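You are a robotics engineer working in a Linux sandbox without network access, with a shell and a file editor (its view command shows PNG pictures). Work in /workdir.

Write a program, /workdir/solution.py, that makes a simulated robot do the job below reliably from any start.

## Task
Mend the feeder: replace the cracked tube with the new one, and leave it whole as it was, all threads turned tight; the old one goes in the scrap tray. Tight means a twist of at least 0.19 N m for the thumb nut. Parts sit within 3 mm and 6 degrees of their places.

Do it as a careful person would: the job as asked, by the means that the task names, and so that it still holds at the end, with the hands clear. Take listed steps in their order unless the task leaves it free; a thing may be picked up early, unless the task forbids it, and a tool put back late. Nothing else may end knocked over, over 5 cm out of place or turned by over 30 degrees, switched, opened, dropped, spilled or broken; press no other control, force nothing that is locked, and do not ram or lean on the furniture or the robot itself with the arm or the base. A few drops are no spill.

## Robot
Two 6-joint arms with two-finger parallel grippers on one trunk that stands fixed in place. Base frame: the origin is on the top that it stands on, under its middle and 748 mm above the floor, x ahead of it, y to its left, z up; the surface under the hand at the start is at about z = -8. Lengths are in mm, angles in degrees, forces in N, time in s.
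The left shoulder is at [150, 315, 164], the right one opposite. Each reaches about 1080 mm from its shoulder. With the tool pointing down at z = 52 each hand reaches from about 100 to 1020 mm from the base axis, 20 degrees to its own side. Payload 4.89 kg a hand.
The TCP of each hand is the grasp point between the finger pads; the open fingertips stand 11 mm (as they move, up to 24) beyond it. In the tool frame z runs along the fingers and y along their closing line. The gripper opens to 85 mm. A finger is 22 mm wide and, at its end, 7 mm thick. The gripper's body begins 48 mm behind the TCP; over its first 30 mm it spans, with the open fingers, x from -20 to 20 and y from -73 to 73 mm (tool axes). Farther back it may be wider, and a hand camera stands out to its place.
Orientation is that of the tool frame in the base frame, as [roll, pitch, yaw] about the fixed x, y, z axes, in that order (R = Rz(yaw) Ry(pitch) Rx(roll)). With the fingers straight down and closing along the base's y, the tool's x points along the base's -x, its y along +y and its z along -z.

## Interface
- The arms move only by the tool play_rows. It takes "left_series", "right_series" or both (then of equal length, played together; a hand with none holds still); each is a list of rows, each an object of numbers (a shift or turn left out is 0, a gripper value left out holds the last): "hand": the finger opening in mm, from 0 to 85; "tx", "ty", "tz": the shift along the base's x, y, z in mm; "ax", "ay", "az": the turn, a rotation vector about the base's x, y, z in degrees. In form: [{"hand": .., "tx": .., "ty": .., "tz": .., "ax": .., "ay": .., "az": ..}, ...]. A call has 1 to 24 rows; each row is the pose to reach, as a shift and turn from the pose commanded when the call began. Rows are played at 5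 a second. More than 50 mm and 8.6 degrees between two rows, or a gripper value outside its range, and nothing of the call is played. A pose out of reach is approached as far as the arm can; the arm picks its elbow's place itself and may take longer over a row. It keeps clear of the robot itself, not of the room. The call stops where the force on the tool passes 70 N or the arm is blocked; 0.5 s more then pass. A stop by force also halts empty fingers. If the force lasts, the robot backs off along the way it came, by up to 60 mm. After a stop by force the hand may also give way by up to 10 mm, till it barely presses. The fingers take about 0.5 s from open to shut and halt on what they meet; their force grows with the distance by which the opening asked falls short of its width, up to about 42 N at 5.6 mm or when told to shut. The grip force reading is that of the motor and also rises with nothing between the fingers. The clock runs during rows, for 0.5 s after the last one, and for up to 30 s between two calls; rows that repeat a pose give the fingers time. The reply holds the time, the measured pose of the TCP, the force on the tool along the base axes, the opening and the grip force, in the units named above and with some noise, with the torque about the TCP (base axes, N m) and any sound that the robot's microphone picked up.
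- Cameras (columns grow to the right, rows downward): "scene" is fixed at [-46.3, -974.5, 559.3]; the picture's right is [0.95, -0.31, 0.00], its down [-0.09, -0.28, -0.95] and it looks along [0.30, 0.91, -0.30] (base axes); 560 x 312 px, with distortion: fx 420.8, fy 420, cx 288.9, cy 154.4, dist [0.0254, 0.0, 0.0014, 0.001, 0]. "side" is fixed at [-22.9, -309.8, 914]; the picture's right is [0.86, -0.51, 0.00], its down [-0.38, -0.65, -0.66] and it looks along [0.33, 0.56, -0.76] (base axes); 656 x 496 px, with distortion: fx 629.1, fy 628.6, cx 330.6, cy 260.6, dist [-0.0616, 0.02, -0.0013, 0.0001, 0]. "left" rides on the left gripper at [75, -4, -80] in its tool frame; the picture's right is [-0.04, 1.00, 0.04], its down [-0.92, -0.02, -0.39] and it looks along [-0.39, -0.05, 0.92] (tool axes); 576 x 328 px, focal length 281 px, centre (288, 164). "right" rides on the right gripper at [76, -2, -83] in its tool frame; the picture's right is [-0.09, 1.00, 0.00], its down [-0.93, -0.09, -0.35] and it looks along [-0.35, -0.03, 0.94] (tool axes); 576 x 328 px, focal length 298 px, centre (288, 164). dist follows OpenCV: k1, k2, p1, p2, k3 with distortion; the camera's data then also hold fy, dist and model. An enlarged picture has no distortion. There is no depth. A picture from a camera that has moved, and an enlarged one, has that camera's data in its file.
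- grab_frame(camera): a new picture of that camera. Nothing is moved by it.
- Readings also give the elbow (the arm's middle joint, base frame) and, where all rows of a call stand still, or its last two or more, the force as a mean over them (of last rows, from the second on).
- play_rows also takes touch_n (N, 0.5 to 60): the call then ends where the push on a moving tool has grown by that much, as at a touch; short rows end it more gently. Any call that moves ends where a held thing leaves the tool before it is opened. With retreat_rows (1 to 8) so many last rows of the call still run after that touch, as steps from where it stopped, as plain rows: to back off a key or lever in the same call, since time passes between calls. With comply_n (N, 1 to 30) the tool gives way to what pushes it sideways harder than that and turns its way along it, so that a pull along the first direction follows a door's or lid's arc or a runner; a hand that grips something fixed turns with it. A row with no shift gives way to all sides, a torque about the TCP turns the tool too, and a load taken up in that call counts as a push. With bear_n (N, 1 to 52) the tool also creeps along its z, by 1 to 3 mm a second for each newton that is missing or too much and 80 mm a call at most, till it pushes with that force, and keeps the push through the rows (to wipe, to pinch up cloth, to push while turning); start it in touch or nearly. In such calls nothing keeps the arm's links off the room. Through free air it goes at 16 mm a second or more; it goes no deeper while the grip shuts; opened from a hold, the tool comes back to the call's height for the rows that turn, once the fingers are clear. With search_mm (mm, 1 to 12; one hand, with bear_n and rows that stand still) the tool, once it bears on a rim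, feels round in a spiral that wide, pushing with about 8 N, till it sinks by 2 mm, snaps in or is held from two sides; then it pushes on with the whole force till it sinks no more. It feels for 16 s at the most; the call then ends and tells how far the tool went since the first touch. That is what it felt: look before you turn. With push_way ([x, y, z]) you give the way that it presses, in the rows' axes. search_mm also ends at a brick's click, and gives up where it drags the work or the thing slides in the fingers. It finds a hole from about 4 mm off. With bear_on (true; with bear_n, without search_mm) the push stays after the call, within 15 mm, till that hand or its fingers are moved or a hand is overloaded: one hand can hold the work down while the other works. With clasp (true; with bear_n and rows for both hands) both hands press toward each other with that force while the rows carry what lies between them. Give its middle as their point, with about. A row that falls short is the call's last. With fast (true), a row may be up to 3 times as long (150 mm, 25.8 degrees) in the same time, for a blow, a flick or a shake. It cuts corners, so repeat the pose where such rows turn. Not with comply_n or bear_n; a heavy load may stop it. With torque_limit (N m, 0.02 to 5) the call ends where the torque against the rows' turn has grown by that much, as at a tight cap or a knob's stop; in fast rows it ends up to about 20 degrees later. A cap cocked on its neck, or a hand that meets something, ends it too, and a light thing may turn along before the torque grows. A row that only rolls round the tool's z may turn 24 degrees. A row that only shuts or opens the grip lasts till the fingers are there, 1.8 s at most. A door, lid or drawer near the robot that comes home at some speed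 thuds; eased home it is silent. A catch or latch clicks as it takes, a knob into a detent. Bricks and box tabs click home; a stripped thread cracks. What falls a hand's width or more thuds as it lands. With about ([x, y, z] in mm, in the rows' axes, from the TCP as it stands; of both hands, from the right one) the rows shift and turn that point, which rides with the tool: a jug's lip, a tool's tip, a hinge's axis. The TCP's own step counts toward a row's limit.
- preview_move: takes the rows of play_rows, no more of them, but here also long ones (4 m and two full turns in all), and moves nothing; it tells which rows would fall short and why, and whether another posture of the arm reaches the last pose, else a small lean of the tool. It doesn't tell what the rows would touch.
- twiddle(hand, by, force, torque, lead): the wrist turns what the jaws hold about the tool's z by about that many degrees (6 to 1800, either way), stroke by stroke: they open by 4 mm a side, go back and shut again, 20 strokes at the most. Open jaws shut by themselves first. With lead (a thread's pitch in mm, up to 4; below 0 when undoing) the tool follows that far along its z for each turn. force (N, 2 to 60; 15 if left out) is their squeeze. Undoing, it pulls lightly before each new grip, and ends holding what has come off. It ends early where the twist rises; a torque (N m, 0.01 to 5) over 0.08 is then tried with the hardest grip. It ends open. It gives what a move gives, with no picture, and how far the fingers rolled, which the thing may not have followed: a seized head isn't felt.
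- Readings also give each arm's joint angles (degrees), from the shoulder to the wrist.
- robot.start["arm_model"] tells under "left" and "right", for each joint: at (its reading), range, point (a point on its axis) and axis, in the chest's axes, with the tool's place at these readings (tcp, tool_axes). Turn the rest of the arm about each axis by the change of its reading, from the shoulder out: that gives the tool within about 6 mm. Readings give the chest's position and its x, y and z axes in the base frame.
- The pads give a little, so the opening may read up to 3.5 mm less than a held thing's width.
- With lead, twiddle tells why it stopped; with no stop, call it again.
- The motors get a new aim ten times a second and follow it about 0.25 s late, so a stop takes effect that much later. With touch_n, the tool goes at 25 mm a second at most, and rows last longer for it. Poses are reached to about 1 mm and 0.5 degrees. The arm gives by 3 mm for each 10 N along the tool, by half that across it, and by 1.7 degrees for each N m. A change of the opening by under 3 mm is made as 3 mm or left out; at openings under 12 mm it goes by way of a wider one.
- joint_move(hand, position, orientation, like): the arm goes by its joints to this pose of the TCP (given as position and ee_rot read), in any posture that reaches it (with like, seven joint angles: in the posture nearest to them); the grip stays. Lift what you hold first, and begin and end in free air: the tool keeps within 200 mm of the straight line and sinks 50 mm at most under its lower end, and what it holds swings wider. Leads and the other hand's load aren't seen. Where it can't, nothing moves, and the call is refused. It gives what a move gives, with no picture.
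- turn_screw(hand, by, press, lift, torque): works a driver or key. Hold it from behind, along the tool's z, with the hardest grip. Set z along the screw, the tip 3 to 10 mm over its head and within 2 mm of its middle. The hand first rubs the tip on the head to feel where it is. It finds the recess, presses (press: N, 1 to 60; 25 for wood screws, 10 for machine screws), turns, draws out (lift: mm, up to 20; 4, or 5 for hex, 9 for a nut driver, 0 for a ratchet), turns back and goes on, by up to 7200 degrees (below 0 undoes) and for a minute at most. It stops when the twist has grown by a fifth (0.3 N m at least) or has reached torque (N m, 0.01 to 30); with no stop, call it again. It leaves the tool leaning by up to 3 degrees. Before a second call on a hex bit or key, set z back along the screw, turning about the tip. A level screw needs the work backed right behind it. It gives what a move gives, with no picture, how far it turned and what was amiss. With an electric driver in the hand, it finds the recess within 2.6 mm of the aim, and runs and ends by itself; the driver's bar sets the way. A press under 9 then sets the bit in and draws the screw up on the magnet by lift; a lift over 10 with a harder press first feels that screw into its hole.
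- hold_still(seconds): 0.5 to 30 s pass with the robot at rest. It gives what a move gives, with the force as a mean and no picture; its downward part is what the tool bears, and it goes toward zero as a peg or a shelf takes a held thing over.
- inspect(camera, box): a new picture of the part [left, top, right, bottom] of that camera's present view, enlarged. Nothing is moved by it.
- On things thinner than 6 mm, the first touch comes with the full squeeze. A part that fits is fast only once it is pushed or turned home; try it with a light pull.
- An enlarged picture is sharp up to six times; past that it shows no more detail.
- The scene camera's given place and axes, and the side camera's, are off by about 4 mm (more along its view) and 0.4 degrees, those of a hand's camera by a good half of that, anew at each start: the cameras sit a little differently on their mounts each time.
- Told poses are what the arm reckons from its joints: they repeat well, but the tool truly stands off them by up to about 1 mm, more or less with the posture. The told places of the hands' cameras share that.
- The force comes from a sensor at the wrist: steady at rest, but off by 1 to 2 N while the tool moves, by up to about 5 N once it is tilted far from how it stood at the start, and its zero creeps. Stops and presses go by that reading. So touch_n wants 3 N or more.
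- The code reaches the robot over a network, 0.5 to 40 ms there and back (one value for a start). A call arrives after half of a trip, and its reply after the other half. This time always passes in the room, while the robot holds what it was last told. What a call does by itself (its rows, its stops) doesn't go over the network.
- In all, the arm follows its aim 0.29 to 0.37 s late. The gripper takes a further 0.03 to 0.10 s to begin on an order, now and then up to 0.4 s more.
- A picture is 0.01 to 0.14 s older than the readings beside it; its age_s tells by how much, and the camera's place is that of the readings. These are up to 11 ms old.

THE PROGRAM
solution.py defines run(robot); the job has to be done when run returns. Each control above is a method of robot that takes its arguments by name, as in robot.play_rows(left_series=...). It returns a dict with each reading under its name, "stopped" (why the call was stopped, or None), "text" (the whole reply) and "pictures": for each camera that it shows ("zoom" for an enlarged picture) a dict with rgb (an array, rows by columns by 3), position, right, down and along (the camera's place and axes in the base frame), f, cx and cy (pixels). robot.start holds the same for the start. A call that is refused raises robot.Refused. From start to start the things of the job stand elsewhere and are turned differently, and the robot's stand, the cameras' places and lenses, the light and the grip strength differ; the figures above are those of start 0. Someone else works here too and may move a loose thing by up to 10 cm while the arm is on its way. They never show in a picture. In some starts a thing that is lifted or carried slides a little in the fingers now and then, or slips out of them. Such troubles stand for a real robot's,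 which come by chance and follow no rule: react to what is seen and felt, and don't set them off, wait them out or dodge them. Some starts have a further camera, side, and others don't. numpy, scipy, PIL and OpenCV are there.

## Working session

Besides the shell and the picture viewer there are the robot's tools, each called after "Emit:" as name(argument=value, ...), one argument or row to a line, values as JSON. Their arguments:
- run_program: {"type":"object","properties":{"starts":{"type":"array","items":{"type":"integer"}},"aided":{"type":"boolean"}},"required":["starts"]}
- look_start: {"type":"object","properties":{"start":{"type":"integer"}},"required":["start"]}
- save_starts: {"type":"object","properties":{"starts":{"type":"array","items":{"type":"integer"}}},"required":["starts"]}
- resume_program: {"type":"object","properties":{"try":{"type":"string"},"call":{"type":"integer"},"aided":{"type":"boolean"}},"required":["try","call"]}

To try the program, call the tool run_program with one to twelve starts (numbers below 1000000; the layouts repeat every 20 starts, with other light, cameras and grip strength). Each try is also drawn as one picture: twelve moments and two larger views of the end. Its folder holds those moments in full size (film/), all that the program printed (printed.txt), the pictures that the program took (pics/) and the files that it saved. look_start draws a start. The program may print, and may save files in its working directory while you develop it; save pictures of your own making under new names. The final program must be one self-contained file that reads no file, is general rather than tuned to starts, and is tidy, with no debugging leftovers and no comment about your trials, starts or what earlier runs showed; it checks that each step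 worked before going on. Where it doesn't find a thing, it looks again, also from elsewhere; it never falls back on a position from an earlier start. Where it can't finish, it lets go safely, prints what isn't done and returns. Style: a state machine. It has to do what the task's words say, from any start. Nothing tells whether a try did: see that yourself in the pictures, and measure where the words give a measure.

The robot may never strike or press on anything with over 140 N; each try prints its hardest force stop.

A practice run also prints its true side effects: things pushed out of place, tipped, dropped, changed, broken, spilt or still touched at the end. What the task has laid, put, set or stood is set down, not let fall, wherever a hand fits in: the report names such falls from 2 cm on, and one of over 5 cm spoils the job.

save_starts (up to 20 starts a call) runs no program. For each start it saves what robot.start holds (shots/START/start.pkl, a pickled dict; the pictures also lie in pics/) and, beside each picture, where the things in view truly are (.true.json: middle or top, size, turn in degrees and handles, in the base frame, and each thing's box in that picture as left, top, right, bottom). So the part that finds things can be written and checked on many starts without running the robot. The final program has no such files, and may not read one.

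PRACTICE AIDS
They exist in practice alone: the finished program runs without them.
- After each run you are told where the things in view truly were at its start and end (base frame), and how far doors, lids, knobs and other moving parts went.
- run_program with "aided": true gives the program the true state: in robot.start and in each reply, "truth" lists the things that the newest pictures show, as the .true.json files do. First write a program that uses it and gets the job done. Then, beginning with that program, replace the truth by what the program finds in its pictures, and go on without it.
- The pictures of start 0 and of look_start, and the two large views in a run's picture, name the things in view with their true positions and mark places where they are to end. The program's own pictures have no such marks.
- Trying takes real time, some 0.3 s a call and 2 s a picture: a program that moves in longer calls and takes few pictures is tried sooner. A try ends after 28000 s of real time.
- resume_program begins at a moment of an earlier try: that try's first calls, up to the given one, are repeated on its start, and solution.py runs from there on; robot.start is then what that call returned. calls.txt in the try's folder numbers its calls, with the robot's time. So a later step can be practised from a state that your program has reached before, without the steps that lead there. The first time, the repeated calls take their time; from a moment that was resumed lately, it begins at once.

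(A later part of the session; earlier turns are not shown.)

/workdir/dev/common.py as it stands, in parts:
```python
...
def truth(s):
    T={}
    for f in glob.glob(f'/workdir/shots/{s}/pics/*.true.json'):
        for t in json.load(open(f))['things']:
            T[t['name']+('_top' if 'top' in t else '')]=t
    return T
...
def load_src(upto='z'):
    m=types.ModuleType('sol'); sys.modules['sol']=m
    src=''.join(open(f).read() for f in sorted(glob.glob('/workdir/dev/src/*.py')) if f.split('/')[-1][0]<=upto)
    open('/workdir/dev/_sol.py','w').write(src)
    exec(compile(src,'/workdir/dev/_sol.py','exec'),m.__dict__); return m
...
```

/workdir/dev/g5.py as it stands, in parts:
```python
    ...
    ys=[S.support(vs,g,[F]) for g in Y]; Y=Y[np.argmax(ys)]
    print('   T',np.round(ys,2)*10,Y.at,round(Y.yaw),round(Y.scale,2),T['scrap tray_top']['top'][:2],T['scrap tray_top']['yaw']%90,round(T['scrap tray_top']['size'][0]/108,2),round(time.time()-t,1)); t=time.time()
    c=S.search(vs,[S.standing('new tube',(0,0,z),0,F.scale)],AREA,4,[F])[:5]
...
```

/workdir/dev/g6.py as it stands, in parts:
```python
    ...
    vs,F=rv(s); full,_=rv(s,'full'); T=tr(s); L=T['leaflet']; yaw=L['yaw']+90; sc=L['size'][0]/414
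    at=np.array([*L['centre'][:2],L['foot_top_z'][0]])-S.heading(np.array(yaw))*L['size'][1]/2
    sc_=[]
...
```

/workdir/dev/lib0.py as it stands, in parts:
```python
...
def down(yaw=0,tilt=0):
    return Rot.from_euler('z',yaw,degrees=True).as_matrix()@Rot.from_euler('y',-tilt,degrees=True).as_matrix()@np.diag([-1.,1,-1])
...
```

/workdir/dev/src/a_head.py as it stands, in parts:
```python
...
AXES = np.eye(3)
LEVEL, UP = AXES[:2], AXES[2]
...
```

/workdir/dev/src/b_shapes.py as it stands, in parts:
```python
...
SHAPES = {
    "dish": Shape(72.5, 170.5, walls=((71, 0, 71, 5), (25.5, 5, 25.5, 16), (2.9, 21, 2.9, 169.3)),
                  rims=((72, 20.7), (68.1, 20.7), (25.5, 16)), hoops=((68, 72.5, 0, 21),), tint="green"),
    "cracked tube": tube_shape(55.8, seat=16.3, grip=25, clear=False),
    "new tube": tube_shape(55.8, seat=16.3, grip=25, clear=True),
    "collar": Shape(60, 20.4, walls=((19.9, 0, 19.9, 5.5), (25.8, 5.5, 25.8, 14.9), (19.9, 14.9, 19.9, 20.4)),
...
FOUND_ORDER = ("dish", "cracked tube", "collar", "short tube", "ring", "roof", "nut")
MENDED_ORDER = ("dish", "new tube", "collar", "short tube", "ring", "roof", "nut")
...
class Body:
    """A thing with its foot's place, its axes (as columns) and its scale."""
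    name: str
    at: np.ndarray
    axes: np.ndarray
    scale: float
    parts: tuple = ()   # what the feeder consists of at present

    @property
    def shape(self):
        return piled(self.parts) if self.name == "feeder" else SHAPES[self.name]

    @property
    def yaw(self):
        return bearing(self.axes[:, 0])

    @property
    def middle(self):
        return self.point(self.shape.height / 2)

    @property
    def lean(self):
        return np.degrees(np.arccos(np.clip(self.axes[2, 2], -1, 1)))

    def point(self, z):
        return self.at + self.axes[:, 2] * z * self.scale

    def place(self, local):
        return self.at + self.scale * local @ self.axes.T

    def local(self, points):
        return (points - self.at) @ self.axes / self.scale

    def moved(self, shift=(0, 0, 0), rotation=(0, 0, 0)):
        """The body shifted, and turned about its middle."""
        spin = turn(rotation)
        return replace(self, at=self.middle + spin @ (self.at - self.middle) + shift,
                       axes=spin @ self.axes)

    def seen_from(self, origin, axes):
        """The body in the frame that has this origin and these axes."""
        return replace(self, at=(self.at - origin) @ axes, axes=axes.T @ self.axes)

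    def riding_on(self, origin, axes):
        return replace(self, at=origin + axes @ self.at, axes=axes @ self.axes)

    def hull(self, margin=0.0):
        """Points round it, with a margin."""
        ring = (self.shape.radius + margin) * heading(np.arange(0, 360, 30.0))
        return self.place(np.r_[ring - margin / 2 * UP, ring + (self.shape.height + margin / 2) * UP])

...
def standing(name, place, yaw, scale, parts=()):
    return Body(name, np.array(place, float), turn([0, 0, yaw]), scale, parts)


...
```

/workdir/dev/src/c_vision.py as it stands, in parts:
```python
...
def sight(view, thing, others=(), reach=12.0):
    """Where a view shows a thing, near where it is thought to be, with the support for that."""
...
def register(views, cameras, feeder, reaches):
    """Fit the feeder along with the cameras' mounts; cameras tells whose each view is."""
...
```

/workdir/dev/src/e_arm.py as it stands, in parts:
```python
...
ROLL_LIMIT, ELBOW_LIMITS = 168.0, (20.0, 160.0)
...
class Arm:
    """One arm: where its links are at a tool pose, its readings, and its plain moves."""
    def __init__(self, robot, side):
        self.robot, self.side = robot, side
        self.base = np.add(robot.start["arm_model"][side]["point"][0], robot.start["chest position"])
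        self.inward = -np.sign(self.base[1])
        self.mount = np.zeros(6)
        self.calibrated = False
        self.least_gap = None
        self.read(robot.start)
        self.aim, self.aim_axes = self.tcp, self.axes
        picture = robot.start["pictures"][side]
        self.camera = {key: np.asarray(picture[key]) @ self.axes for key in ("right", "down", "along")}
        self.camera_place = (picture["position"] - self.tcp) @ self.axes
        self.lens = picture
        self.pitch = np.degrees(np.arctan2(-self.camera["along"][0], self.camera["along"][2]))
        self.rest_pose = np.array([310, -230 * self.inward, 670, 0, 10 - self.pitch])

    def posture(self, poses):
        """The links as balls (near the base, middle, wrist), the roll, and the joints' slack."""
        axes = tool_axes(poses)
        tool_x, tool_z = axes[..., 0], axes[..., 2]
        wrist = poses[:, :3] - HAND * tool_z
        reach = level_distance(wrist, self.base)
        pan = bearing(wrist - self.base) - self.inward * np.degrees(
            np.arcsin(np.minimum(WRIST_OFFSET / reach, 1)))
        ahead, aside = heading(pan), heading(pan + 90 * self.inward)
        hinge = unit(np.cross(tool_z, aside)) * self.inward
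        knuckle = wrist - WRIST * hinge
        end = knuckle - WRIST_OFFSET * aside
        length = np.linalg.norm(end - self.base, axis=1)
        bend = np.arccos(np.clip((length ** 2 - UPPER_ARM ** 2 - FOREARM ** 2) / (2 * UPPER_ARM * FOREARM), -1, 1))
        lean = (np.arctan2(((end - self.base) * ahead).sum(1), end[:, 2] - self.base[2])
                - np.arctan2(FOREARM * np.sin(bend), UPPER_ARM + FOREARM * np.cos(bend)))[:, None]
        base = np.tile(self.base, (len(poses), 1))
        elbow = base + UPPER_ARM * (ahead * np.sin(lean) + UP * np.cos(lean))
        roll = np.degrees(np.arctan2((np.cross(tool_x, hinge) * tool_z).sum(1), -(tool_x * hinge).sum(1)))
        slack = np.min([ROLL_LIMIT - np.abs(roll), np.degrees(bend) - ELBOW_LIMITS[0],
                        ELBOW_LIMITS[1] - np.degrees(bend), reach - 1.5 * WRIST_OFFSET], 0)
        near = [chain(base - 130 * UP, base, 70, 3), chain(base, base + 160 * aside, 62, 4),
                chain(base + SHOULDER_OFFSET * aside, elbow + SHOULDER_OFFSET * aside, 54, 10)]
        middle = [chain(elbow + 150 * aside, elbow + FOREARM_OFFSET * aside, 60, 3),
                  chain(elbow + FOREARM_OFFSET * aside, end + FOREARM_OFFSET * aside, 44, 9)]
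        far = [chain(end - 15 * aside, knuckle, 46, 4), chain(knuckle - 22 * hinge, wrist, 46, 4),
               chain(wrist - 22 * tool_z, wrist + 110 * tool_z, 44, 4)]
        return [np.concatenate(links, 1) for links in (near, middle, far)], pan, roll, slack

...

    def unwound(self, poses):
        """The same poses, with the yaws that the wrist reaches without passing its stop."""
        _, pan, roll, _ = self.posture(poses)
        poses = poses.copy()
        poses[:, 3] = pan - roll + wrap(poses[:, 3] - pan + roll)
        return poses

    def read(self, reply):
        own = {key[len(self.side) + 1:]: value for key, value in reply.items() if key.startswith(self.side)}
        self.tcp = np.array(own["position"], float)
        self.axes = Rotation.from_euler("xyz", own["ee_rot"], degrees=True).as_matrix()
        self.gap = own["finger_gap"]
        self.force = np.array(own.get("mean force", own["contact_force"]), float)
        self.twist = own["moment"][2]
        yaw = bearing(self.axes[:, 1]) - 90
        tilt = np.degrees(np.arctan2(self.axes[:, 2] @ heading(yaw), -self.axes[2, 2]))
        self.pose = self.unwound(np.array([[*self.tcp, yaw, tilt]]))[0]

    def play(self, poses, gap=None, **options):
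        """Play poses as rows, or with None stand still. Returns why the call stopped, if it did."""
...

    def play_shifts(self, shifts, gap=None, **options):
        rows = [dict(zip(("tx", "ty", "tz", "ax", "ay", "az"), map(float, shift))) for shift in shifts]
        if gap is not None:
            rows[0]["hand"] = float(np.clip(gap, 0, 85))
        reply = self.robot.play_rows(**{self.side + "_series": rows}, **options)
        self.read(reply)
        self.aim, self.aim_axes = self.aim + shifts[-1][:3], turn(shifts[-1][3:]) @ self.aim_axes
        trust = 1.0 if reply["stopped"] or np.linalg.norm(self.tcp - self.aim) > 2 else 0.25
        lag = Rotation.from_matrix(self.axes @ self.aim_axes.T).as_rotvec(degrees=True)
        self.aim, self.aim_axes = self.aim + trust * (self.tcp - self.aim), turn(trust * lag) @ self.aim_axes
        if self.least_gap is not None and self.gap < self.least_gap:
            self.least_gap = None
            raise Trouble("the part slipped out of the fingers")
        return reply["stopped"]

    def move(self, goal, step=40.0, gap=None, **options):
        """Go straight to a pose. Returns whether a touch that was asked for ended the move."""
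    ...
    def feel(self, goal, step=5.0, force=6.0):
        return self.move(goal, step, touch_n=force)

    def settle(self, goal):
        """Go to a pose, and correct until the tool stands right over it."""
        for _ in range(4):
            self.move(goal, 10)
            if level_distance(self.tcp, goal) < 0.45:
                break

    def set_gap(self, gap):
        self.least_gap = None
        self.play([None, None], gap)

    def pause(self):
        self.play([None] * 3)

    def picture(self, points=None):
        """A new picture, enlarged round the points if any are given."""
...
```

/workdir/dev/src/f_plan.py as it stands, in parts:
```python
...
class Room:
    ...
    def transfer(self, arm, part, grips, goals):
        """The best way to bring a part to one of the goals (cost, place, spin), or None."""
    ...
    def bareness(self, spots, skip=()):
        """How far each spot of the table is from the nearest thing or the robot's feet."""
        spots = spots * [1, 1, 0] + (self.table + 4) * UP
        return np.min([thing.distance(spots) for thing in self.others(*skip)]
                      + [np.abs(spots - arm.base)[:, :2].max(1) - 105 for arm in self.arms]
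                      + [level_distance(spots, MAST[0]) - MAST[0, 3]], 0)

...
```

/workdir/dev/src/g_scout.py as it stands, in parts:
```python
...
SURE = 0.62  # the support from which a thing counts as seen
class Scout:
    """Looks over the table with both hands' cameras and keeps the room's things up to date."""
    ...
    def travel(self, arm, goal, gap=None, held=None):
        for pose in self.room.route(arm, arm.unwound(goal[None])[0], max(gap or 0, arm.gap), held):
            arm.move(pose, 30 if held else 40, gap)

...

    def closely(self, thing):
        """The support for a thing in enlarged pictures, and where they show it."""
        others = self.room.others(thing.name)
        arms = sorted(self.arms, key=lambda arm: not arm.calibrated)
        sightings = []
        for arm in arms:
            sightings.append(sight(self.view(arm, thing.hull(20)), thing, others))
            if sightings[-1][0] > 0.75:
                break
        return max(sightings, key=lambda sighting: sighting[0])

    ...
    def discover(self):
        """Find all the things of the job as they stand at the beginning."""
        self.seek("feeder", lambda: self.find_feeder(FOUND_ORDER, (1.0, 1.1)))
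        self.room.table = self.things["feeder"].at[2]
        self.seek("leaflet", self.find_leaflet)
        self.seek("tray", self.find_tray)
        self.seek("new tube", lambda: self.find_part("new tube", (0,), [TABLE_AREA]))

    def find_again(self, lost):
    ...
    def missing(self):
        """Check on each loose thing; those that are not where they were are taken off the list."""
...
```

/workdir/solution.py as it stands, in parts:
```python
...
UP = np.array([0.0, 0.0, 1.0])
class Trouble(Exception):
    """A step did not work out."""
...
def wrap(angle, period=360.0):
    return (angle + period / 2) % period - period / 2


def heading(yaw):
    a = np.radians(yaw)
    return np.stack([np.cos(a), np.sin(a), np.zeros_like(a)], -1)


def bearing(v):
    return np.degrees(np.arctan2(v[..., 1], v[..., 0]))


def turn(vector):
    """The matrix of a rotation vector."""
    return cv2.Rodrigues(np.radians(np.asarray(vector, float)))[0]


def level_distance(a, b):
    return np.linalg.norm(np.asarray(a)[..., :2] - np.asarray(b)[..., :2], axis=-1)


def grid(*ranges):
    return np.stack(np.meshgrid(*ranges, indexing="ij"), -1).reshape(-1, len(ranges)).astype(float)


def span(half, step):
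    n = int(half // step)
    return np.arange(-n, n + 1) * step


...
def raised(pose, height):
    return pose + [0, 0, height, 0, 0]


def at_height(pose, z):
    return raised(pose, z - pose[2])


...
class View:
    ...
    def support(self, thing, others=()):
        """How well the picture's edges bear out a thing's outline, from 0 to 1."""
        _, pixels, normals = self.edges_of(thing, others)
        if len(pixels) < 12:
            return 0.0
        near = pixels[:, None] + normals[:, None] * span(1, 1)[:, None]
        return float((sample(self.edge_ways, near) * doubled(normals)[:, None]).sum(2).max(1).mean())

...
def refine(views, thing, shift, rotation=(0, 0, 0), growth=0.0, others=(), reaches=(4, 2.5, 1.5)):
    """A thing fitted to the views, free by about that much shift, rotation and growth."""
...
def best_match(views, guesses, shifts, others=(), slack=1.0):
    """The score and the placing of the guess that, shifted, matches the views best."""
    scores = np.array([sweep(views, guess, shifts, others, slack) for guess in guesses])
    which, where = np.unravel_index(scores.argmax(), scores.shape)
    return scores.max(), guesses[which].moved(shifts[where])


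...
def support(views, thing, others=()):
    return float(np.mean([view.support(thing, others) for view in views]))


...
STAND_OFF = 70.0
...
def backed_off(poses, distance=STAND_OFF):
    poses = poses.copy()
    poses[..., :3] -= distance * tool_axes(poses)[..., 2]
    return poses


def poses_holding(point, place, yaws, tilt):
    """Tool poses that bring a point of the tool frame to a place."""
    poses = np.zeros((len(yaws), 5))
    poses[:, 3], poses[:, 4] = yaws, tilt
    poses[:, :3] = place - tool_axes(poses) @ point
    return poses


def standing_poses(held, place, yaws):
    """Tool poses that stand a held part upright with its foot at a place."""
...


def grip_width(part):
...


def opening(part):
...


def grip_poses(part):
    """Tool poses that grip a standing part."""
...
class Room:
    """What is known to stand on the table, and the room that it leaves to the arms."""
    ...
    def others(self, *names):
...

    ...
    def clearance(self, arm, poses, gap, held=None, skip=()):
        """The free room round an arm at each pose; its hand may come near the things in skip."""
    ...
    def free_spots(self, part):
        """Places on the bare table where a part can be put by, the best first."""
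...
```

```bash
cd /workdir/dev && python3 - <<'EOF'
p='src/e_arm.py'; s=open(p).read()
s=s.replace('''        self.least_gap = None
        self.read(robot.start)''','''        self.least_gap = None
        self.tare = 0.0
        self.read(robot.start)''')
s=s.replace('''    def posture(self, poses):''','''    @property
    def resting(self):
        return np.abs(self.pose - self.rest_pose).max() < 5

    @property
    def push(self):
        """How hard the tool presses down."""
        return self.force[2] - self.tare

    def posture(self, poses):''')
s=s.replace('''    def unwound(self, poses):
        """The same poses, with the yaws that the wrist reaches without passing its stop."""
        _, pan, roll, _ = self.posture(poses)
        poses = poses.copy()
        poses[:, 3] = pan - roll + wrap(poses[:, 3] - pan + roll)
        return poses
''','''    def unwound(self, poses):
        """The same poses, with the yaws that the wrist reaches without passing its stop."""
        _, pan, roll, _ = self.posture(poses)
        poses = poses.copy()
        poses[:, 3] = pan - roll + wrap(poses[:, 3] - pan + roll)
        return poses

    def roll_left(self, pose, way):
        """How far the upright tool can still turn from a pose, to the left (+1) or right (-1)."""
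        return ROLL_LIMIT - 4 + way * self.posture(pose[None])[2][0]
''')
s=s.replace('''    def play_shifts(self, shifts, gap=None, **options):
''','''    def play_shifts(self, shifts, gap=None, **options):
        shifts = np.array(shifts, float)
''')
s=s.replace('''    def pause(self):
        self.play([None] * 3)
''','''    def grip(self, width):
        self.set_gap(width - 8)
        self.least_gap = width - 6

    def nudge(self, rise):
        self.play_shifts([[0, 0, rise, 0, 0, 0]] * 2)

    def bear(self, force):
        """Press down on what the tool is in touch with, by this force."""
        for _ in range(4):
            if abs(self.push - force) > 1.5 + force / 10:
                self.nudge((self.push - force) / 2.6)

    def roll(self, angle, step, pivot, lead=0.0, **options):
        """Turn about the upright through a pivot, rising by lead for each turn."""
        radius = (self.tcp - pivot) * [1, 1, 0]
        angles = np.linspace(0, angle, int(abs(angle) / step) + 2)[1:]
        return self.play_shifts([np.r_[turn(a * UP) @ radius - radius + lead * a / 360 * UP, a * UP]
                                 for a in angles], **options)
''')
s=s.replace('own.get("mean force", own["contact_force"])','own["contact_force"]')
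open(p,'w').write(s)
p='src/b_shapes.py'; s=open(p).read()
s=s.replace('''    def moved(self,''','''    def seat_of(self, name):
        """A part as it stands at its seat in this feeder."""
        return Body(name, self.point(SHAPES[name].seat), self.axes, self.scale)

    def moved(self,''')
open(p,'w').write(s)
EOF
cat > src/h_job.py <<'EOF'
# ------------------------------------------------------------- state machine

THREAD_PITCH = 1.0
SNUG, TIGHT_ENOUGH, TIGHT = 0.08, 0.22, 0.32
HOLD_DOWN = (22, 32, 42)  # pushes that keep the loose feeder from turning along with the nut
PECKS = [radius * heading(angle) for radius, count in ((0, 1), (1.6, 6), (3.2, 10))
         for angle in np.arange(0, 360, 360 / count)]
CALIBRATION_VIEWS = ((-90, 0, 290), (-45, 40, 150), (45, 40, 150), (90, 0, 290))  # yaw, tilt, height
MOST_TROUBLES = 10


class Job:
    """Each state is a method that does one step, checks it and returns the next state."""

    def __init__(self, robot):
        self.robot = robot
        self.arms = [Arm(robot, side) for side in ("right", "left")]
        self.room = Room(self.arms)
        self.things = self.room.things
        self.scout = Scout(self.room)
        self.arm = self.arms[0]  # the arm at work; the other one rests
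        self.name = None         # the part that is being handled
        self.errand = None       # the state that delivers it
        self.plan = None
        self.held = None         # the part in the tool frame, while it is in the fingers
        self.lost = []           # things that have to be found again
        self.tight = False
        self.reviewed = False    # whether nothing was handled since the last look over the table

    def run(self):
        state, troubles = self.start, 0
        while state:
            try:
                state = state()
            except (Trouble, self.robot.Refused) as trouble:
                print(f"{state.__name__}: {trouble}")
                troubles += 1
                state = self.recover if troubles < MOST_TROUBLES else self.give_up

    # States that look and decide.

    def start(self):
        """Raise both hands to where their cameras see the whole table."""
        for arm in self.arms:
            if not arm.resting:
                arm.move(at_height(arm.pose, max(arm.pose[2], 430)) - [25, 0, 0, 0, 0])
        for arm in self.arms:
            arm.move(arm.rest_pose)
        self.things.clear()
        self.scout.discover()
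        self.arm = min(self.arms, key=lambda arm: level_distance(arm.base, self.feeder.at))
        return self.choose

    def review(self):
        """Check from above that all things are where they should be, and find those that are not."""
        self.scout.travel(self.arm, self.arm.rest_pose, 85)
        self.lost += self.scout.missing()
        for thing in sorted(self.lost, key=lambda thing: thing.name != "feeder"):
            if not self.found_on_rod(thing.name):
                self.scout.find_again(thing)
            self.lost.remove(thing)
        self.reviewed = True
        return self.choose

    def choose(self):
        """Decide which part goes where next, and plan how."""
        self.attach()
        self.name, self.errand = self.next_errand()
        if not self.errand:
            return None if self.reviewed else self.review
        if self.name in self.feeder.parts:
            self.detach()
        self.room.depth = max(400, *(thing.at[0] + 110 for thing in self.room.others("leaflet")))
        grips = grip_poses(self.part, self.room.table)
        for arm in sorted(self.arms, key=lambda arm: arm is not self.arm):
            self.plan = self.room.transfer(arm, self.part, grips, self.goals())
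            if self.plan:
                if arm is not self.arm:
                    self.scout.travel(self.arm, self.arm.rest_pose, 85)
                self.arm, self.reviewed = arm, False
                return self.calibrate if not arm.calibrated else self.aim if self.errand == self.mount else self.pick
        raise Trouble(f"neither arm has room to move the {self.name}")

    def calibrate(self):
        """Look at the feeder from several sides to learn how the hand's camera really sits."""
        self.attach()
        arm, feeder = self.arm, self.feeder
        views = [self.scout.view(arm, feeder.hull(15))]
        for yaw, tilt, height in CALIBRATION_VIEWS:
            yaws = bearing(feeder.at - arm.base) + yaw + np.array(sorted(span(90, 10), key=abs))
            poses = arm.unwound(backed_off(poses_holding(np.zeros(3), feeder.point(60), yaws, tilt),
                                           (height - 60) * feeder.scale))
            for pose in poses[self.room.clearance(arm, poses, 85) > 15][:1]:
                self.scout.travel(arm, pose, 85)
                views.append(self.scout.view(arm, feeder.hull(10)))
        _, feeder = best_match(views, [feeder], grid(span(8, 2), span(8, 2), span(12, 2)), 2)
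        feeder, (mount,) = register(views, [0] * len(views), feeder, (10, 8, 6, 4, 2.5, 1.5))
        if min(support([view], feeder) for view in views) < 0.5:
            raise Trouble("the pictures of the feeder do not agree")
        arm.mount, arm.calibrated = mount, True
        self.things.update({name: thing.moved((feeder.at[2] - self.room.table) * UP)
                            for name, thing in self.things.items()})
        self.things.update({name: replace(thing, scale=feeder.scale)
                            for name, thing in self.things.items() if thing.shape.width})
        self.things["feeder"], self.room.table = feeder, feeder.at[2]
        return self.choose

    def aim(self):
        """With the hand still empty, see the rod from where the next part will come."""
        plan = self.plan
        pose = standing_poses(self.part, plan.grip[None], plan.place, plan.yaw - plan.grip[3])[0]
        self.scout.travel(self.arm, backed_off(pose), opening(self.part))
        return self.pick if self.inspect_feeder() else self.choose

    # States that move a part.

    def pick(self):
        """Look at the part from close by, then grip it."""
        arm, planned = self.arm, self.plan.grip
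        turning = self.name == "nut" and self.on_rod(self.part)
        if turning:
            way = 1 if self.errand == self.screw else -1
            planned[3] += way * arm.roll_left(planned, way)
        self.scout.travel(arm, backed_off(planned), opening(self.part))
        view = self.scout.view(arm, self.part.hull(22))
        sureness, part = sight(view, self.part, self.room.others(self.name))
        if sureness < SURE:
            raise Trouble(f"the {self.name} is not where it was")
        self.things[self.name] = part
        if self.on_rod(part):
            self.things["feeder"] = replace(self.feeder, at=np.r_[part.at[:2], self.room.table],
                                            axes=part.axes if part.shape.bars else self.feeder.axes)
        grips = arm.unwound(grip_poses(part, self.room.table))
        grip = grips[np.abs(grips - planned)[:, 3:].sum(1).argmin()]
        if np.abs(grip - planned).max() > 15:
            return self.choose
        grip[3] = planned[3] if part.lean < 1 else grip[3]
        if arm.feel(grip):
            raise Trouble(f"the hand met something on its way to the {self.name}")
        arm.settle(grip)
        arm.tare = arm.force[2]
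        arm.grip(grip_width(part))
        if not -5 < arm.gap - grip_width(part) < 3:
            raise Trouble(f"the fingers did not close on the {self.name}")
        self.held = self.things.pop(self.name).seen_from(arm.tcp, arm.axes)
        self.held = self.held.moved(self.held.middle * [0, -1, 0])
        return self.screw if self.errand == self.screw else self.unscrew if turning else self.lift

    def lift(self):
        """Raise the part off the rod or the table."""
        part = self.part
        top = self.rod_top + 16 if self.on_rod(part) else part.at[2] + 35
        self.arm.move(raised(self.arm.pose, max(top - part.at[2], 10)), 12)
        return self.errand

    def put_aside(self):
        self.carry_over(self.plan.place + STAND_OFF * UP)
        self.set_down(self.plan.place)
        return self.choose

    def scrap(self):
        self.carry_over(self.plan.place + STAND_OFF * UP)
        self.confirm("tray")
        self.set_down(self.plan.place)
        return self.choose

    def mount(self):
        """Lower the part over the rod; where it catches, try again a little to the side."""
        arm, seat = self.arm, self.feeder.seat_of(self.name).at
        if self.name == "nut":
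            self.plan.yaw += arm.roll_left(np.r_[seat + 40 * UP, self.plan.yaw, 0], 1)
        self.carry_over(np.r_[seat[:2], self.rod_top + 18])
        self.confirm("feeder")
        entry = seat[2] + 6 if "tube" in self.name else self.rod_top
        home = self.rod_top - 1.2 if self.name == "nut" else seat[2] + 2.5
        self.gauge()
        arm.feel(self.pose_for(np.r_[seat[:2], entry + 8]))
        for peck in PECKS:
            arm.settle(self.pose_for(np.r_[seat[:2], self.part.at[2]] + peck))
            touched = arm.feel(self.pose_for(seat + peck - 5 * UP), 3)
            self.gauge()
            if touched and self.part.at[2] < home:
                return self.screw if self.name == "nut" else self.leave_mounted
            arm.move(raised(arm.pose, 6))
        raise Trouble(f"the {self.name} does not go down to its seat")

    def leave_mounted(self):
        self.release()
        self.things[self.name] = self.feeder.seat_of(self.name)
        self.attach()
        self.tight &= self.inspect_feeder()
        return self.choose

    # States that turn the nut.

    def unscrew(self):
        arm = self.arm
        for force in HOLD_DOWN:
            arm.bear(force)
            self.turn_nut(42, 6)
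            if abs(arm.twist) < SNUG:
                break
            self.turn_nut(-42, 6)
        else:
            raise Trouble("the nut does not come loose")
        arm.bear(0)
        for _ in range(16):
            self.turn_nut(arm.roll_left(arm.pose, 1), 23.5)
            if not self.threaded():
                return self.lift
            self.regrip(-1)
        raise Trouble("the nut does not come off")

    def screw(self):
        """Run the nut down, fast while it is far from the roof, until it is snug."""
        arm, misses = self.arm, 0
        seat = self.feeder.seat_of("nut").at
        for _ in range(40):
            room = arm.roll_left(arm.pose, -1)
            if room < 10:
                if self.threaded():
                    self.regrip(1)
                    continue
                misses += 1
                if misses > 2:
                    raise Trouble("the nut does not take the thread")
                self.turn_nut(arm.roll_left(arm.pose, 1), 23.5)
            elif self.part.at[2] > seat[2] + 3.2:
                arm.bear(4)
                self.turn_nut(-room, 23.5, torque_limit=0.15)
            else:
                arm.bear(HOLD_DOWN[0])
                self.turn_nut(-min(room, 165), 7, torque_limit=SNUG)
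            if arm.twist > SNUG:
                return self.tighten
        raise Trouble("the nut does not run down")

    def tighten(self):
        arm = self.arm
        for force in HOLD_DOWN:
            if arm.roll_left(arm.pose, -1) < 45:
                self.regrip(1)
            arm.bear(force + 4)
            first_yaw, most = arm.pose[3], arm.twist
            while most < TIGHT and first_yaw - arm.pose[3] < 30:
                self.turn_nut(-3 if arm.twist < 0.17 else -1.5, 4)
                most = max(most, arm.twist)
            if most >= TIGHT_ENOUGH:
                self.tight = True
                return self.leave_mounted
        raise Trouble("the nut does not get tight")

    # States after a trouble.

    def recover(self):
        """Free the hand, then look the table over."""
        if not self.plan:
            return self.start
        self.free_hand()
        return self.review

    def give_up(self):
        try:
            if self.plan:
                self.free_hand()
                self.scout.travel(self.arm, self.arm.rest_pose, 85)
        except (Trouble, self.robot.Refused) as trouble:
            print(f"give_up: {trouble}")
        parts = self.feeder.parts if "feeder" in self.things else FOUND_ORDER
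        undone = [f"the {name} is not mounted" for name in MENDED_ORDER if name not in parts]
        undone += ["the cracked tube is not in the tray"] * (not self.scrapped)
        undone += ["the nut has not been tightened"] * (not self.tight)
        print("Not done:", "; ".join(undone or ["the last check"]))

    # What the states share.

    @property
    def feeder(self):
        return self.things["feeder"]

    @property
    def part(self):
        return self.held.riding_on(self.arm.tcp, self.arm.axes) if self.held else self.things[self.name]

    @property
    def rod_top(self):
        return self.feeder.point(SHAPES["dish"].height)[2]

    @property
    def scrapped(self):
        tray, tube = self.things.get("tray"), self.things.get("cracked tube")
        return bool(tray and tube and np.abs(tray.local(tube.middle)[:2]).max() < 42)

    def on_rod(self, part):
        return part.lean < 20 and level_distance(part.middle, self.feeder.at) < 20

    def next_errand(self):
        parts = self.feeder.parts
        for part in self.room.others("feeder", "leaflet", "tray", "cracked tube"):
            if part.lean > 1 or part.at[2] > self.room.table + 2:
                return part.name, self.put_aside
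        if "cracked tube" in parts[:-1]:
            return parts[-1], self.put_aside
        if not self.scrapped:
            return "cracked tube", self.scrap
        if parts != MENDED_ORDER:
            return MENDED_ORDER[len(parts)], self.mount
        return "nut", None if self.tight else self.screw

    def goals(self):
        """Where the part may go, as (cost, place, spin), the best first."""
        part, spins = self.part, SPINS
        if self.errand == self.put_aside:
            spots = self.room.free_spots(part)
            return [(cost, spot, spin) for spin in (0, 60, -60) for cost, spot in spots[:120]]
        if self.errand == self.scrap:
            return [(0, self.things["tray"].at + 4 * UP, spin) for spin in spins]
        if part.shape.period:
            spins = wrap(self.feeder.yaw - part.yaw, 180) + np.array([0, 180])
        return [(0, self.feeder.seat_of(self.name).at, spin) for spin in spins]

    def belongs_on_top(self, name):
        parts = self.feeder.parts + (name,)
        return parts in (FOUND_ORDER[:len(parts)], MENDED_ORDER[:len(parts)])

    def attach(self):
        """Count a loose part that stands at its seat to the feeder."""
        for part in self.room.others():
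            if self.belongs_on_top(part.name) and self.seated(part):
                self.things["feeder"] = replace(self.feeder, parts=self.feeder.parts + (part.name,))
                del self.things[part.name]

    def detach(self):
        """Count the feeder's top part as a loose one."""
        *below, top = self.feeder.parts
        self.things[top] = self.feeder.seat_of(top)
        self.things["feeder"] = replace(self.feeder, parts=tuple(below))

    def seated(self, part):
        off = part.middle - self.feeder.seat_of(part.name).middle
        return np.hypot(*off[:2]) < 4 and abs(off[2]) < 3 and part.lean < 6

    def found_on_rod(self, name):
        """See whether a lost part has dropped onto its seat."""
        if "feeder" in self.things and self.belongs_on_top(name):
            sureness, part = self.scout.closely(self.feeder.seat_of(name))
            if sureness > 0.7:
                self.things[name] = part
        return name in self.things

    def confirm(self, name):
        sureness, seen = self.scout.closely(self.things[name], [self.part])
        if sureness < 0.5 or level_distance(seen.at, self.things[name].at) > 10:
            raise Trouble(f"the {name} is not where it was")

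    def inspect_feeder(self):
        """Measure where the rod stands, and tell whether the top part sits properly."""
        feeder = self.feeder
        view = self.scout.view(self.arm, feeder.hull(4))
        sureness, feeder = sight(view, feeder, self.room.others("feeder"))
        if sureness < 0.5:
            raise Trouble("the feeder is not where it was")
        dish = refine([view], feeder.seat_of("dish"), 2 * LEVEL, others=[replace(feeder, parts=feeder.parts[1:])])
        self.things["feeder"] = replace(feeder, at=dish.at)
        name = feeder.parts[-1]
        if name != "dish":
            self.detach()
            _, top = best_match([view], [self.things[name]], grid(span(2, 1), span(2, 1), range(10)), 1)
            self.things[name] = refine([view], top, 2 * AXES, 2 * LEVEL, others=[self.feeder])
            self.attach()
        return name in self.feeder.parts

    def gauge(self):
        """See how the part sits in the fingers, where it may have slid or swung."""
        arm, part = self.arm, self.part
        view = self.scout.view(arm, part.hull(10))
        x, y, z = arm.axes.T
        spin = [3 * part.axes[:, 2]] * bool(part.shape.period)
        kept = refine([view], part, [2 * np.cross(y, part.axes[:, 2]), y], spin, reaches=(8, 6, 4, 2.5, 1.5))
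        _, slid = best_match([view], [kept.moved(rotation=angle * y) for angle in span(15, 3)],
                             grid(span(10, 1), span(10, 1)) @ [x, z], 1)
        slid = refine([view], slid, [3 * x, y, 3 * z], [3 * y] + spin, reaches=(6, 4, 2.5, 1.5))
        moved = np.linalg.norm(slid.hull() - kept.hull(), axis=1).max() > 2
        better = support([view], slid) > support([view], kept) + 0.08
        self.held = (slid if moved and better else kept).seen_from(arm.tcp, arm.axes)

    def pose_for(self, place, yaw=None):
        """The tool pose that stands the held part upright at a place."""
        spin = 0.0 if yaw is None else yaw - self.arm.pose[3]
        if yaw is None and self.errand == self.mount and self.part.shape.period:
            spin = wrap(self.feeder.yaw - self.part.yaw, 180)
        return standing_poses(self.part, self.arm.pose[None], place, spin)[0]

    def carry_over(self, place):
        self.scout.travel(self.arm, self.pose_for(place, self.plan.yaw), held=self.held)

    def set_down(self, place):
        self.gauge()
        self.arm.move(self.pose_for(place + STAND_OFF * UP))
        touched = self.arm.feel(self.pose_for(place - 8 * UP))
        if not touched or self.part.at[2] > place[2] + 15:
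            raise Trouble(f"the {self.name} did not come down on a bare place")
        name, part = self.name, self.part
        self.release()
        self.things[name] = standing(name, np.r_[part.at[:2], place[2]], part.yaw, part.scale)

    def release(self):
        """Open the fingers and draw them back."""
        arm, part = self.arm, self.part
        if self.name == "nut" and arm.push > 3:
            arm.bear(1)
        self.things[self.name], self.held = part, None
        arm.set_gap(opening(part))
        arm.move(backed_off(arm.pose), 20)

    def free_hand(self):
        """Put down what the fingers hold, or note that it is gone, and get clear of the things."""
        arm = self.arm
        if self.held and not arm.least_gap:
            self.lost.append(self.part)
            self.held = None
        elif self.held and self.name == "nut" and self.on_rod(self.part) and self.threaded():
            self.release()
        elif self.held:
            self.errand = self.put_aside
            self.lift()
            plan = self.room.transfer(arm, self.part, arm.pose[None], self.goals())
            if not plan:
                raise Trouble(f"there is no place to put the {self.name} down")
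            self.plan = plan
            self.put_aside()
        elif arm.least_gap:
            arm.set_gap(arm.least_gap + 28)
        if self.room.clearance(arm, arm.pose[None], 85)[0] < 10:
            arm.move(backed_off(arm.pose), 15)

    def turn_nut(self, angle, step, **options):
        stopped = self.arm.roll(angle, step, self.part.at, THREAD_PITCH, **options)
        if stopped and not options:
            raise Trouble(f"turning the nut was stopped: {stopped}")

    def regrip(self, way):
        """Let the nut go, roll the wrist to the end of its range and grip again."""
        arm, nut = self.arm, self.part
        arm.bear(0)
        arm.set_gap(grip_width(nut) + 12)
        arm.roll(way * arm.roll_left(arm.pose, way), 23.5, nut.at)
        arm.tare = arm.force[2]
        arm.grip(grip_width(nut))

    def threaded(self):
        """Pull lightly on the nut: the feeder's weight hangs on it while it is on the thread."""
        self.arm.bear(0)
        self.arm.nudge(3)
        pull = -self.arm.push
        self.arm.nudge(-3)
        return pull > 2


def run(robot):
    Job(robot).run()
EOF
python3 - <<'EOF'
p='/workdir/dev/src/g_scout.py'; s=open(p).read()
s=s.replace('''    def closely(self, thing):''','''    def closely(self, thing, in_hand=()):''').replace("        others = self.room.others(thing.name)\n        arms","        others = [*self.room.others(thing.name), *in_hand]\n        arms")
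open(p,'w').write(s)
EOF
cat > hooks.py <<'EOF'


# ---- development hooks (not part of the final program)
import pickle as _pk, sys as _sys, traceback as _tb
np.set_printoptions(precision=1, suppress=True, linewidth=200)
_D = dict(n=0, calls=0, clock=0, truth={}, f=None)
def _log(*a):
    if _D['f'] is None: _D['f'] = open('log.txt', 'w')
    print(*a, file=_D['f'], flush=True)
class _Robot:
    def __init__(s, r): s._r = r; s.start = r.start; s.Refused = r.Refused
    def __getattr__(s, k):
        def call(**kw):
            rep = getattr(s._r, k)(**kw); _D['calls'] += 1; _D['clock'] = rep.get('clock', _D['clock']); _D['rep'] = rep
            if k != 'play_rows':
                _D['truth'] = {t['name']: t for t in rep.get('truth') or [] if 'centre' in t}
            return rep
        return call
_TN = {'feeder': 'feeder dish', 'collar': 'perch collar', 'ring': 'top ring', 'roof': 'feeder roof', 'nut': 'thumb nut', 'tray': 'scrap tray'}
def _tr(name):
    t = _D['truth'].get(_TN.get(name, name))
    return f"TRUE {t['centre']} yaw {t['yaw']} tilt {t['tilt']}" if t else ''
def _b(t): return f"{t.name} mid {t.middle} lean {t.lean:.1f} yaw {t.yaw:.0f}"
def _wrap(owner, name, after=None, before=None):
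    g = globals(); f = getattr(owner, name) if owner else g[name]
    def w(*a, **k):
        if before: before(*a, **k)
        try: r = f(*a, **k)
        except Exception as e:
            _log('  !!', name, repr(e)[:150]); raise
        if after: after(r, *a, **k)
        return r
    w.__name__ = name
    setattr(owner, name, w) if owner else g.__setitem__(name, w)
def _view(v, sc, arm, points=None):
    _D['n'] += 1; v.n = _D['n']; job = _D['job']
    pic = {k: x for k, x in v.picture.items() if k != 'rgb'}
    th = list(sc.things.values()) + ([job.part] if job.held else [])
    _pk.dump(dict(pic=pic, png=cv2.imencode('.png', np.asarray(v.picture['rgb']))[1], tcp=v.tcp, axes=v.tool, gap=v.gap, mount=arm.mount, links=v.links,
                  side=arm.side, truth=_D['truth'], things=[(t.name, t.at, t.axes, t.scale, t.parts) for t in th]), _D['vf']); _D['vf'].flush()
def _rows(r, arm, shifts, gap=None, **o):
    fr = _sys._getframe(2); names = []
    while fr and len(names) < 8:
        names.append(fr.f_code.co_name); fr = fr.f_back
    names = [n for n in names if n not in ('w', 'play', 'move', 'run', '<listcomp>')][:2]
    _log(f"    r#{_D['calls']} t{_D['clock']:.0f} {arm.side[0]} {'<'.join(names)} n{len(shifts)} {arm.pose} g{arm.gap} F{arm.force} M{arm.twist}", (r or '')[:40], _D['rep'].get('heard') or '')
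_wrap(Scout, 'view', _view); _wrap(Arm, 'play_shifts', _rows)
_wrap(None, 'sight', lambda r, v, t, *a, **k: _log(f"  sight v{v.n} {r[0]:.2f} {_b(r[1])} moved {r[1].middle - t.middle}", _tr(t.name)))
_wrap(None, 'register', lambda r, vs, *a: _log("  register", [(v.n, round(support([v], r[0]), 2)) for v in vs], r[0].at, round(r[0].scale, 3), np.round(r[1], 2).tolist(), _tr('feeder')))
_wrap(Scout, 'seek', lambda r, s, n, a: _log("  found", _b(s.things[n]), round(s.things[n].scale, 3), _tr(n)))
_wrap(Job, 'gauge', lambda r, j: _log(f"  gauge v{_D['n']} {_b(j.part)} change(tool) {j.held.middle - _D['h'].middle}", _tr(j.name)), lambda j: _D.__setitem__('h', j.held))
_wrap(Job, 'seated', lambda r, j, p: p.lean > 0.01 and _log(f"  seated {r} {p.name} off {p.middle - j.feeder.seat_of(p.name).middle} lean {p.lean:.1f} rod {j.feeder.at}", _tr(p.name)))
for _s in 'start review choose calibrate aim pick lift put_aside scrap mount leave_mounted unscrew screw tighten recover give_up'.split():
    _wrap(Job, _s, before=lambda j, _s=_s: _log(f"STATE {_s} {j.name} #{_D['calls']} t{_D['clock']:.0f}"))
_wrap(Room, 'transfer', lambda r, room, arm, part, *a: _log("  plan", arm.side, part.name, r and (r.grip, r.place, round(r.yaw))))
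def run(robot):
    _D['vf'] = open('views.pkl', 'wb'); _D['job'] = job = Job(_Robot(robot))
    try: job.run()
    except Exception: _log(_tb.format_exc()); print(_tb.format_exc()[-600:])
    print('end', _D['clock'], _D['calls'], _D['n'])
EOF
cat > build.sh <<'EOF'
#!/bin/sh
# build.sh [dev]
cd /workdir && cat dev/src/*.py > solution.py && [ "$1" = dev ] && cat dev/hooks.py >> solution.py; python3 -m py_compile solution.py && wc -l solution.py
EOF
chmod +x build.sh && ./build.sh dev
```

```text
1564 solution.py
```

```bash
cd /workdir/dev && cat > mock.py <<'EOF'
from common import *
import time,sys
S=load_src(); np.set_printoptions(precision=0,suppress=True,linewidth=200)
class Rb:
    class Refused(Exception): pass
def play_shifts(a,shifts,gap=None,**o):
    sh=np.array(shifts,float); assert len(sh)<=24
    a.aim,a.aim_axes=a.aim+sh[-1,:3],S.turn(sh[-1,3:])@a.aim_axes
    g=a.gap if gap is None else gap
    if sys._getframe(3).f_code.co_name=='grip': g+=7
    a.read({a.side+'_'+k:v for k,v in dict(position=a.aim,ee_rot=S.Rotation.from_matrix(a.aim_axes).as_euler('xyz',degrees=True),finger_gap=g,contact_force=[0,0,0],moment=[0,0,0]).items()})
    a.robot.t+=0.5+0.2*len(sh)
S.Arm.play_shifts=play_shifts
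def feel(a,goal,step=5,force=6):
    c=sys._getframe(1).f_code.co_name
    up=8 if c=='set_down' else 5 if step==3 else 0
    a.move(S.raised(goal,up),step); return up>0
S.Arm.feel=feel
S.Scout.view=lambda *a:None
def discover(sc):
    T=R.T; z=T['feeder dish']['foot_top_z'][0]; k=T['feeder dish']['size'][2]/171; L=T['leaflet']; y=T['scrap tray_top']
    j=lambda:np.r_[rng.uniform(-1,1,2)*JIT,0]
    sc.things.update(feeder=S.standing('feeder',[*T['feeder dish']['centre'][:2],z],0,k,S.FOUND_ORDER),
      leaflet=S.standing('leaflet',np.r_[L['centre'][:2],z]-S.heading(np.array(L['yaw']+90))*L['size'][1]/2,L['yaw']+90,L['size'][0]/414),
      tray=S.standing('tray',[*y['top'][:2],z],y['yaw'],y['size'][0]/108))
    sc.things['new tube']=S.standing('new tube',[*T['new tube']['centre'][:2],z],0,k); sc.room.table=z
    if JIT:
        n=rng.choice(['feeder','tray','new tube'])
        for _ in range(100):
            t=sc.things[n].moved(j())
            if sc.room.bareness(t.at[None],[n])[0]>t.shape.radius*t.scale+15: sc.things[n]=t; break
S.Scout.discover=discover
S.Scout.closely=lambda s,t,*a:(1,t)
S.sight=lambda v,t,*a:(1,S.replace(t,axes=S.turn([0,0,R.yaw])) if t.name=='collar' and t.at[2]>30 else t)
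S.best_match=lambda v,g,*a:(1,g[0]); S.register=lambda v,c,f,r:(R.note.append(f'cal{len(v)}') or f,[np.zeros(6)]); S.support=lambda *a:1
S.Job.gauge=lambda j:None; S.Job.inspect_feeder=lambda j:True
def spin(j):
    P=np.tile(j.arm.pose,(36,1)); P[:,3]=S.YAWS; P=j.arm.unwound(P); c=j.room.clearance(j.arm,P,40,skip=['nut'])
    c=c[np.abs(j.arm.posture(P)[2])<164].min()
    if c<10: R.note.append(f'SPIN{c:.0f}')
def unscrew(j): spin(j); j.turn_nut(j.arm.roll_left(j.arm.pose,1),23.5); return j.lift
def screw(j): spin(j); j.tight=True; return j.leave_mounted
S.Job.unscrew=unscrew; S.Job.screw=screw
tr=S.Room.transfer
def transfer(room,arm,part,*a):
    p=tr(room,arm,part,*a)
    if V: print('  ',arm.side,part.name,p and (p.grip,p.place,round(p.yaw)))
    R.note.append(arm.side[0]+('' if p else '-'+part.name[:3])); return p
S.Room.transfer=transfer
JIT=float(sys.argv[1]); ss=[int(a) for a in sys.argv[2:]] or range(20); V=len(ss)==1
for s in ss:
    rng=np.random.default_rng(s); R=Rb(); R.start=start(s%20); R.T=truth(s%20); R.t=0; R.note=[]; t=time.time(); R.yaw=rng.uniform(0,180) if JIT else R.T['feeder dish']['yaw']
    j=S.Job(R); j.run()
    print(s,'sim',round(R.t),'cpu',round(time.time()-t),' '.join(R.note),flush=True)
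EOF
timeout 560 python3 mock.py 0 0 && timeout 500 python3 mock.py 0 2>&1 | uniq
```

```text
   left nut (array([209., 158., 178., -20.,   0.]), array([230.,  20.,  -8.]), -20)
   left nut (array([209., 158., 178.,  40.,   0.]), array([210.,  20.,  -8.]), 40)
   left roof (array([209., 158., 161.,  20.,   0.]), array([150., -80.,  -8.]), 20)
   left ring (array([209., 158., 131.,  80.,   0.]), array([310.,  60.,  -8.]), 80)
   left short tube (array([208., 151., 108.,  80.,  45.]), array([ 270., -120.,   -8.]), 80)
   left collar (array([ 214.,  162.,   84., -140.,   45.]), array([ 110., -220.,   -8.]), -140)
   left cracked tube (array([210., 151.,  56., 100.,  45.]), array([228., 362.,  -4.]), 100)
   left new tube (array([309., -28.,  40., 100.,  45.]), array([209., 158.,   8.]), 100)
   left collar (array([ 115., -216.,   17., -140.,   45.]), array([209., 158.,  59.]), -140)
mount: no free way was found for the left arm
   left collar (array([ 115., -216.,   87., -140.,   45.]), array([ 110., -220.,   -8.]), -140)
   left collar (array([ 115., -216.,   17., -140.,   45.]), array([209., 158.,  59.]), -140)
mount: no free way was found for the left arm
   left collar (array([ 115., -216.,   87., -140.,   45.]), array([ 110., -220.,   -8.]), -140)
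   left collar (array([ 115., -216.,   17., -140.,   45.]), array([209., 158.,  59.]), -140)
mount: no free way was found for the left arm
   left collar (array([ 115., -216.,   87., -140.,   45.]), array([ 110., -220.,   -8.]), -140)
   left collar (array([ 115., -216.,   17., -140.,   45.]), array([209., 158.,  59.]), -140)
mount: no free way was found for the left arm
   left collar (array([ 115., -216.,   87., -140.,   45.]), array([ 110., -220.,   -8.]), -140)
   left collar (array([ 115., -216.,   17., -140.,   45.]), array([209., 158.,  59.]), -140)
mount: no free way was found for the left arm
   left collar (array([ 115., -216.,   87., -140.,   45.]), array([ 110., -220.,   -8.]), -140)
   left collar (array([ 115., -216.,   17., -140.,   45.]), array([209., 158.,  59.]), -140)
mount: no free way was found for the left arm
   left collar (array([ 115., -216.,   87., -140.,   45.]), array([ 110., -220.,   -8.]), -140)
   left collar (array([ 115., -216.,   17., -140.,   45.]), array([209., 158.,  59.]), -140)
mount: no free way was found for the left arm
   left collar (array([ 115., -216.,   87., -140.,   45.]), array([ 110., -220.,   -8.]), -140)
   left collar (array([ 115., -216.,   17., -140.,   45.]), array([209., 158.,  59.]), -140)
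mount: no free way was found for the left arm
   left collar (array([ 115., -216.,   87., -140.,   45.]), array([ 110., -220.,   -8.]), -140)
   left collar (array([ 115., -216.,   17., -140.,   45.]), array([209., 158.,  59.]), -140)
mount: no free way was found for the left arm
   left collar (array([ 115., -216.,   87., -140.,   45.]), array([ 110., -220.,   -8.]), -140)
   left collar (array([ 115., -216.,   17., -140.,   45.]), array([209., 158.,  59.]), -140)
mount: no free way was found for the left arm
   left collar (array([ 115., -216.,   87., -140.,   45.]), array([ 110., -220.,   -8.]), -140)
Not done: the collar is not mounted; the short tube is not mounted; the ring is not mounted; the roof is not mounted; the nut is not mounted; the nut has not been tightened
0 sim 490 cpu 14 l cal5 l l l l l l l l l l l l l l l l l l l l l l l l l l l
mount: no free way was found for the left arm
Not done: the collar is not mounted; the short tube is not mounted; the ring is not mounted; the roof is not mounted; the nut is not mounted; the nut has not been tightened
0 sim 490 cpu 14 l cal5 l l l l l l l l l l l l l l l l l l l l l l l l l l l
1 sim 321 cpu 4 l cal5 l l l l l l l l l l l l l
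2 sim 336 cpu 4 l cal5 l l l l l-col r cal5 r r-cra l l l-col r r r-rin l l l
3 sim 309 cpu 4 r cal5 r r r r r r r r r r r r r
4 sim 316 cpu 3 l cal5 l l l l l l l l l l l l l
choose: neither arm has room to move the collar
Not done: the new tube is not mounted; the collar is not mounted; the short tube is not mounted; the ring is not mounted; the roof is not mounted; the nut is not mounted; the cracked tube is not in the tray; the nut has not been tightened
5 sim 935 cpu 14 r cal5 r r r r r-col l-col r r r r r-col l-col r r r r r-col l-col r r r r r-col l-col r r r r r-col l-col r r r r r-col l-col r r r r r-col l-col r r r r r-col l-col r r r r r-col l-col r r r r r-col l-col
6 sim 306 cpu 4 l cal5 l l l l l l l l l l l l l
choose: neither arm has room to move the collar
Not done: the new tube is not mounted; the collar is not mounted; the short tube is not mounted; the ring is not mounted; the roof is not mounted; the nut is not mounted; the cracked tube is not in the tray; the nut has not been tightened
7 sim 936 cpu 15 r cal4 r r r r r-col l-col r r r r r-col l-col r r r r r-col l-col r r r r r-col l-col r r r r r-col l-col r r r r r-col l-col r r r r r-col l-col r r r r r-col l-col r r r r r-col l-col r r r r r-col l-col
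8 sim 345 cpu 4 l cal5 l l l l l-col r cal5 r r-cra l l l-col r r r r r
9 sim 306 cpu 4 r cal5 r r r r r r r r r r r r r
choose: neither arm has room to move the nut
Not done: the new tube is not mounted; the nut is not mounted; the cracked tube is not in the tray; the nut has not been tightened
10 sim 20 cpu 0 l-nut r-nut l-nut r-nut l-nut r-nut l-nut r-nut l-nut r-nut l-nut r-nut l-nut r-nut l-nut r-nut l-nut r-nut l-nut r-nut
choose: neither arm has room to move the collar
Not done: the collar is not mounted; the short tube is not mounted; the ring is not mounted; the roof is not mounted; the nut is not mounted; the nut has not been tightened
11 sim 1790 cpu 21 r cal5 r r r r r-col l cal5 l l l l-col r-col r r r r r-col l l l l-col r-col r r r r r-col l l l l-col r-col r r r r r-col l l l l-col r-col r r r r r-col l l l l-col r-col r r r r r-col l l l l-col r-col r r r r r-col l l l l-col r-col r r r r r-col l l l l-col r-col r r r r r-col l l l l-col r-col r r r r r-col l l l l-col r-col
12 sim 320 cpu 4 r cal5 r r r r r r r r r r r r r
mount: no free way was found for the right arm
recover: there is no place to put the short tube down
recover: no free way was found for the right arm
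recover: there is no place to put the short tube down
give_up: there is no place to put the short tube down
Not done: the short tube is not mounted; the ring is not mounted; the roof is not mounted; the nut is not mounted; the nut has not been tightened
13 sim 267 cpu 4 l cal5 l l l l l l l l l-col r cal5 r r r-sho r-sho r-sho r r-sho r-sho r-sho r-sho r-sho r-sho
14 sim 330 cpu 4 l cal5 l l l l l l l l l l l l l
choose: neither arm has room to move the short tube
Not done: the short tube is not mounted; the ring is not mounted; the roof is not mounted; the nut is not mounted; the nut has not been tightened
15 sim 1939 cpu 22 l cal5 l l l l l l l l l l-sho r-sho l l l l l l l l l l-sho r-sho l l l l l l l l l l-sho r-sho l l l l l l l l l l-sho r-sho l l l l l l l l l l-sho r-sho l l l l l l l l l l-sho r-sho l l l l l l l l l l-sho r-sho l l l l l l l l l l-sho r-sho l l l l l l l l l l-sho r-sho l l l l l l l l l l-sho r-sho
16 sim 334 cpu 5 l cal5 l l l l l l l l l l l l
choose: neither arm has room to move the collar
17 sim 500 cpu 7 r cal5 r r r r r r r r-col l-col r r r r r r r r r r r r
mount: no free way was found for the left arm
18 sim 383 cpu 5 l cal5 l l l l l-col r cal5 r r r-cra l l l l l l l l l
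choose: neither arm has room to move the collar
Not done: the collar is not mounted; the short tube is not mounted; the ring is not mounted; the roof is not mounted; the nut is not mounted; the nut has not been tightened
19 sim 1773 cpu 19 r cal5 r r r r r r r r-col l-col r r r r r r r r-col l-col r r r r r r r r-col l-col r r r r r r r r-col l-col r r r r r r r r-col l-col r r r r r r r r-col l-col r r r r r r r r-col l-col r r r r r r r r-col l-col r r r r r r r r-col l-col r r r r r r r r-col l-col
```

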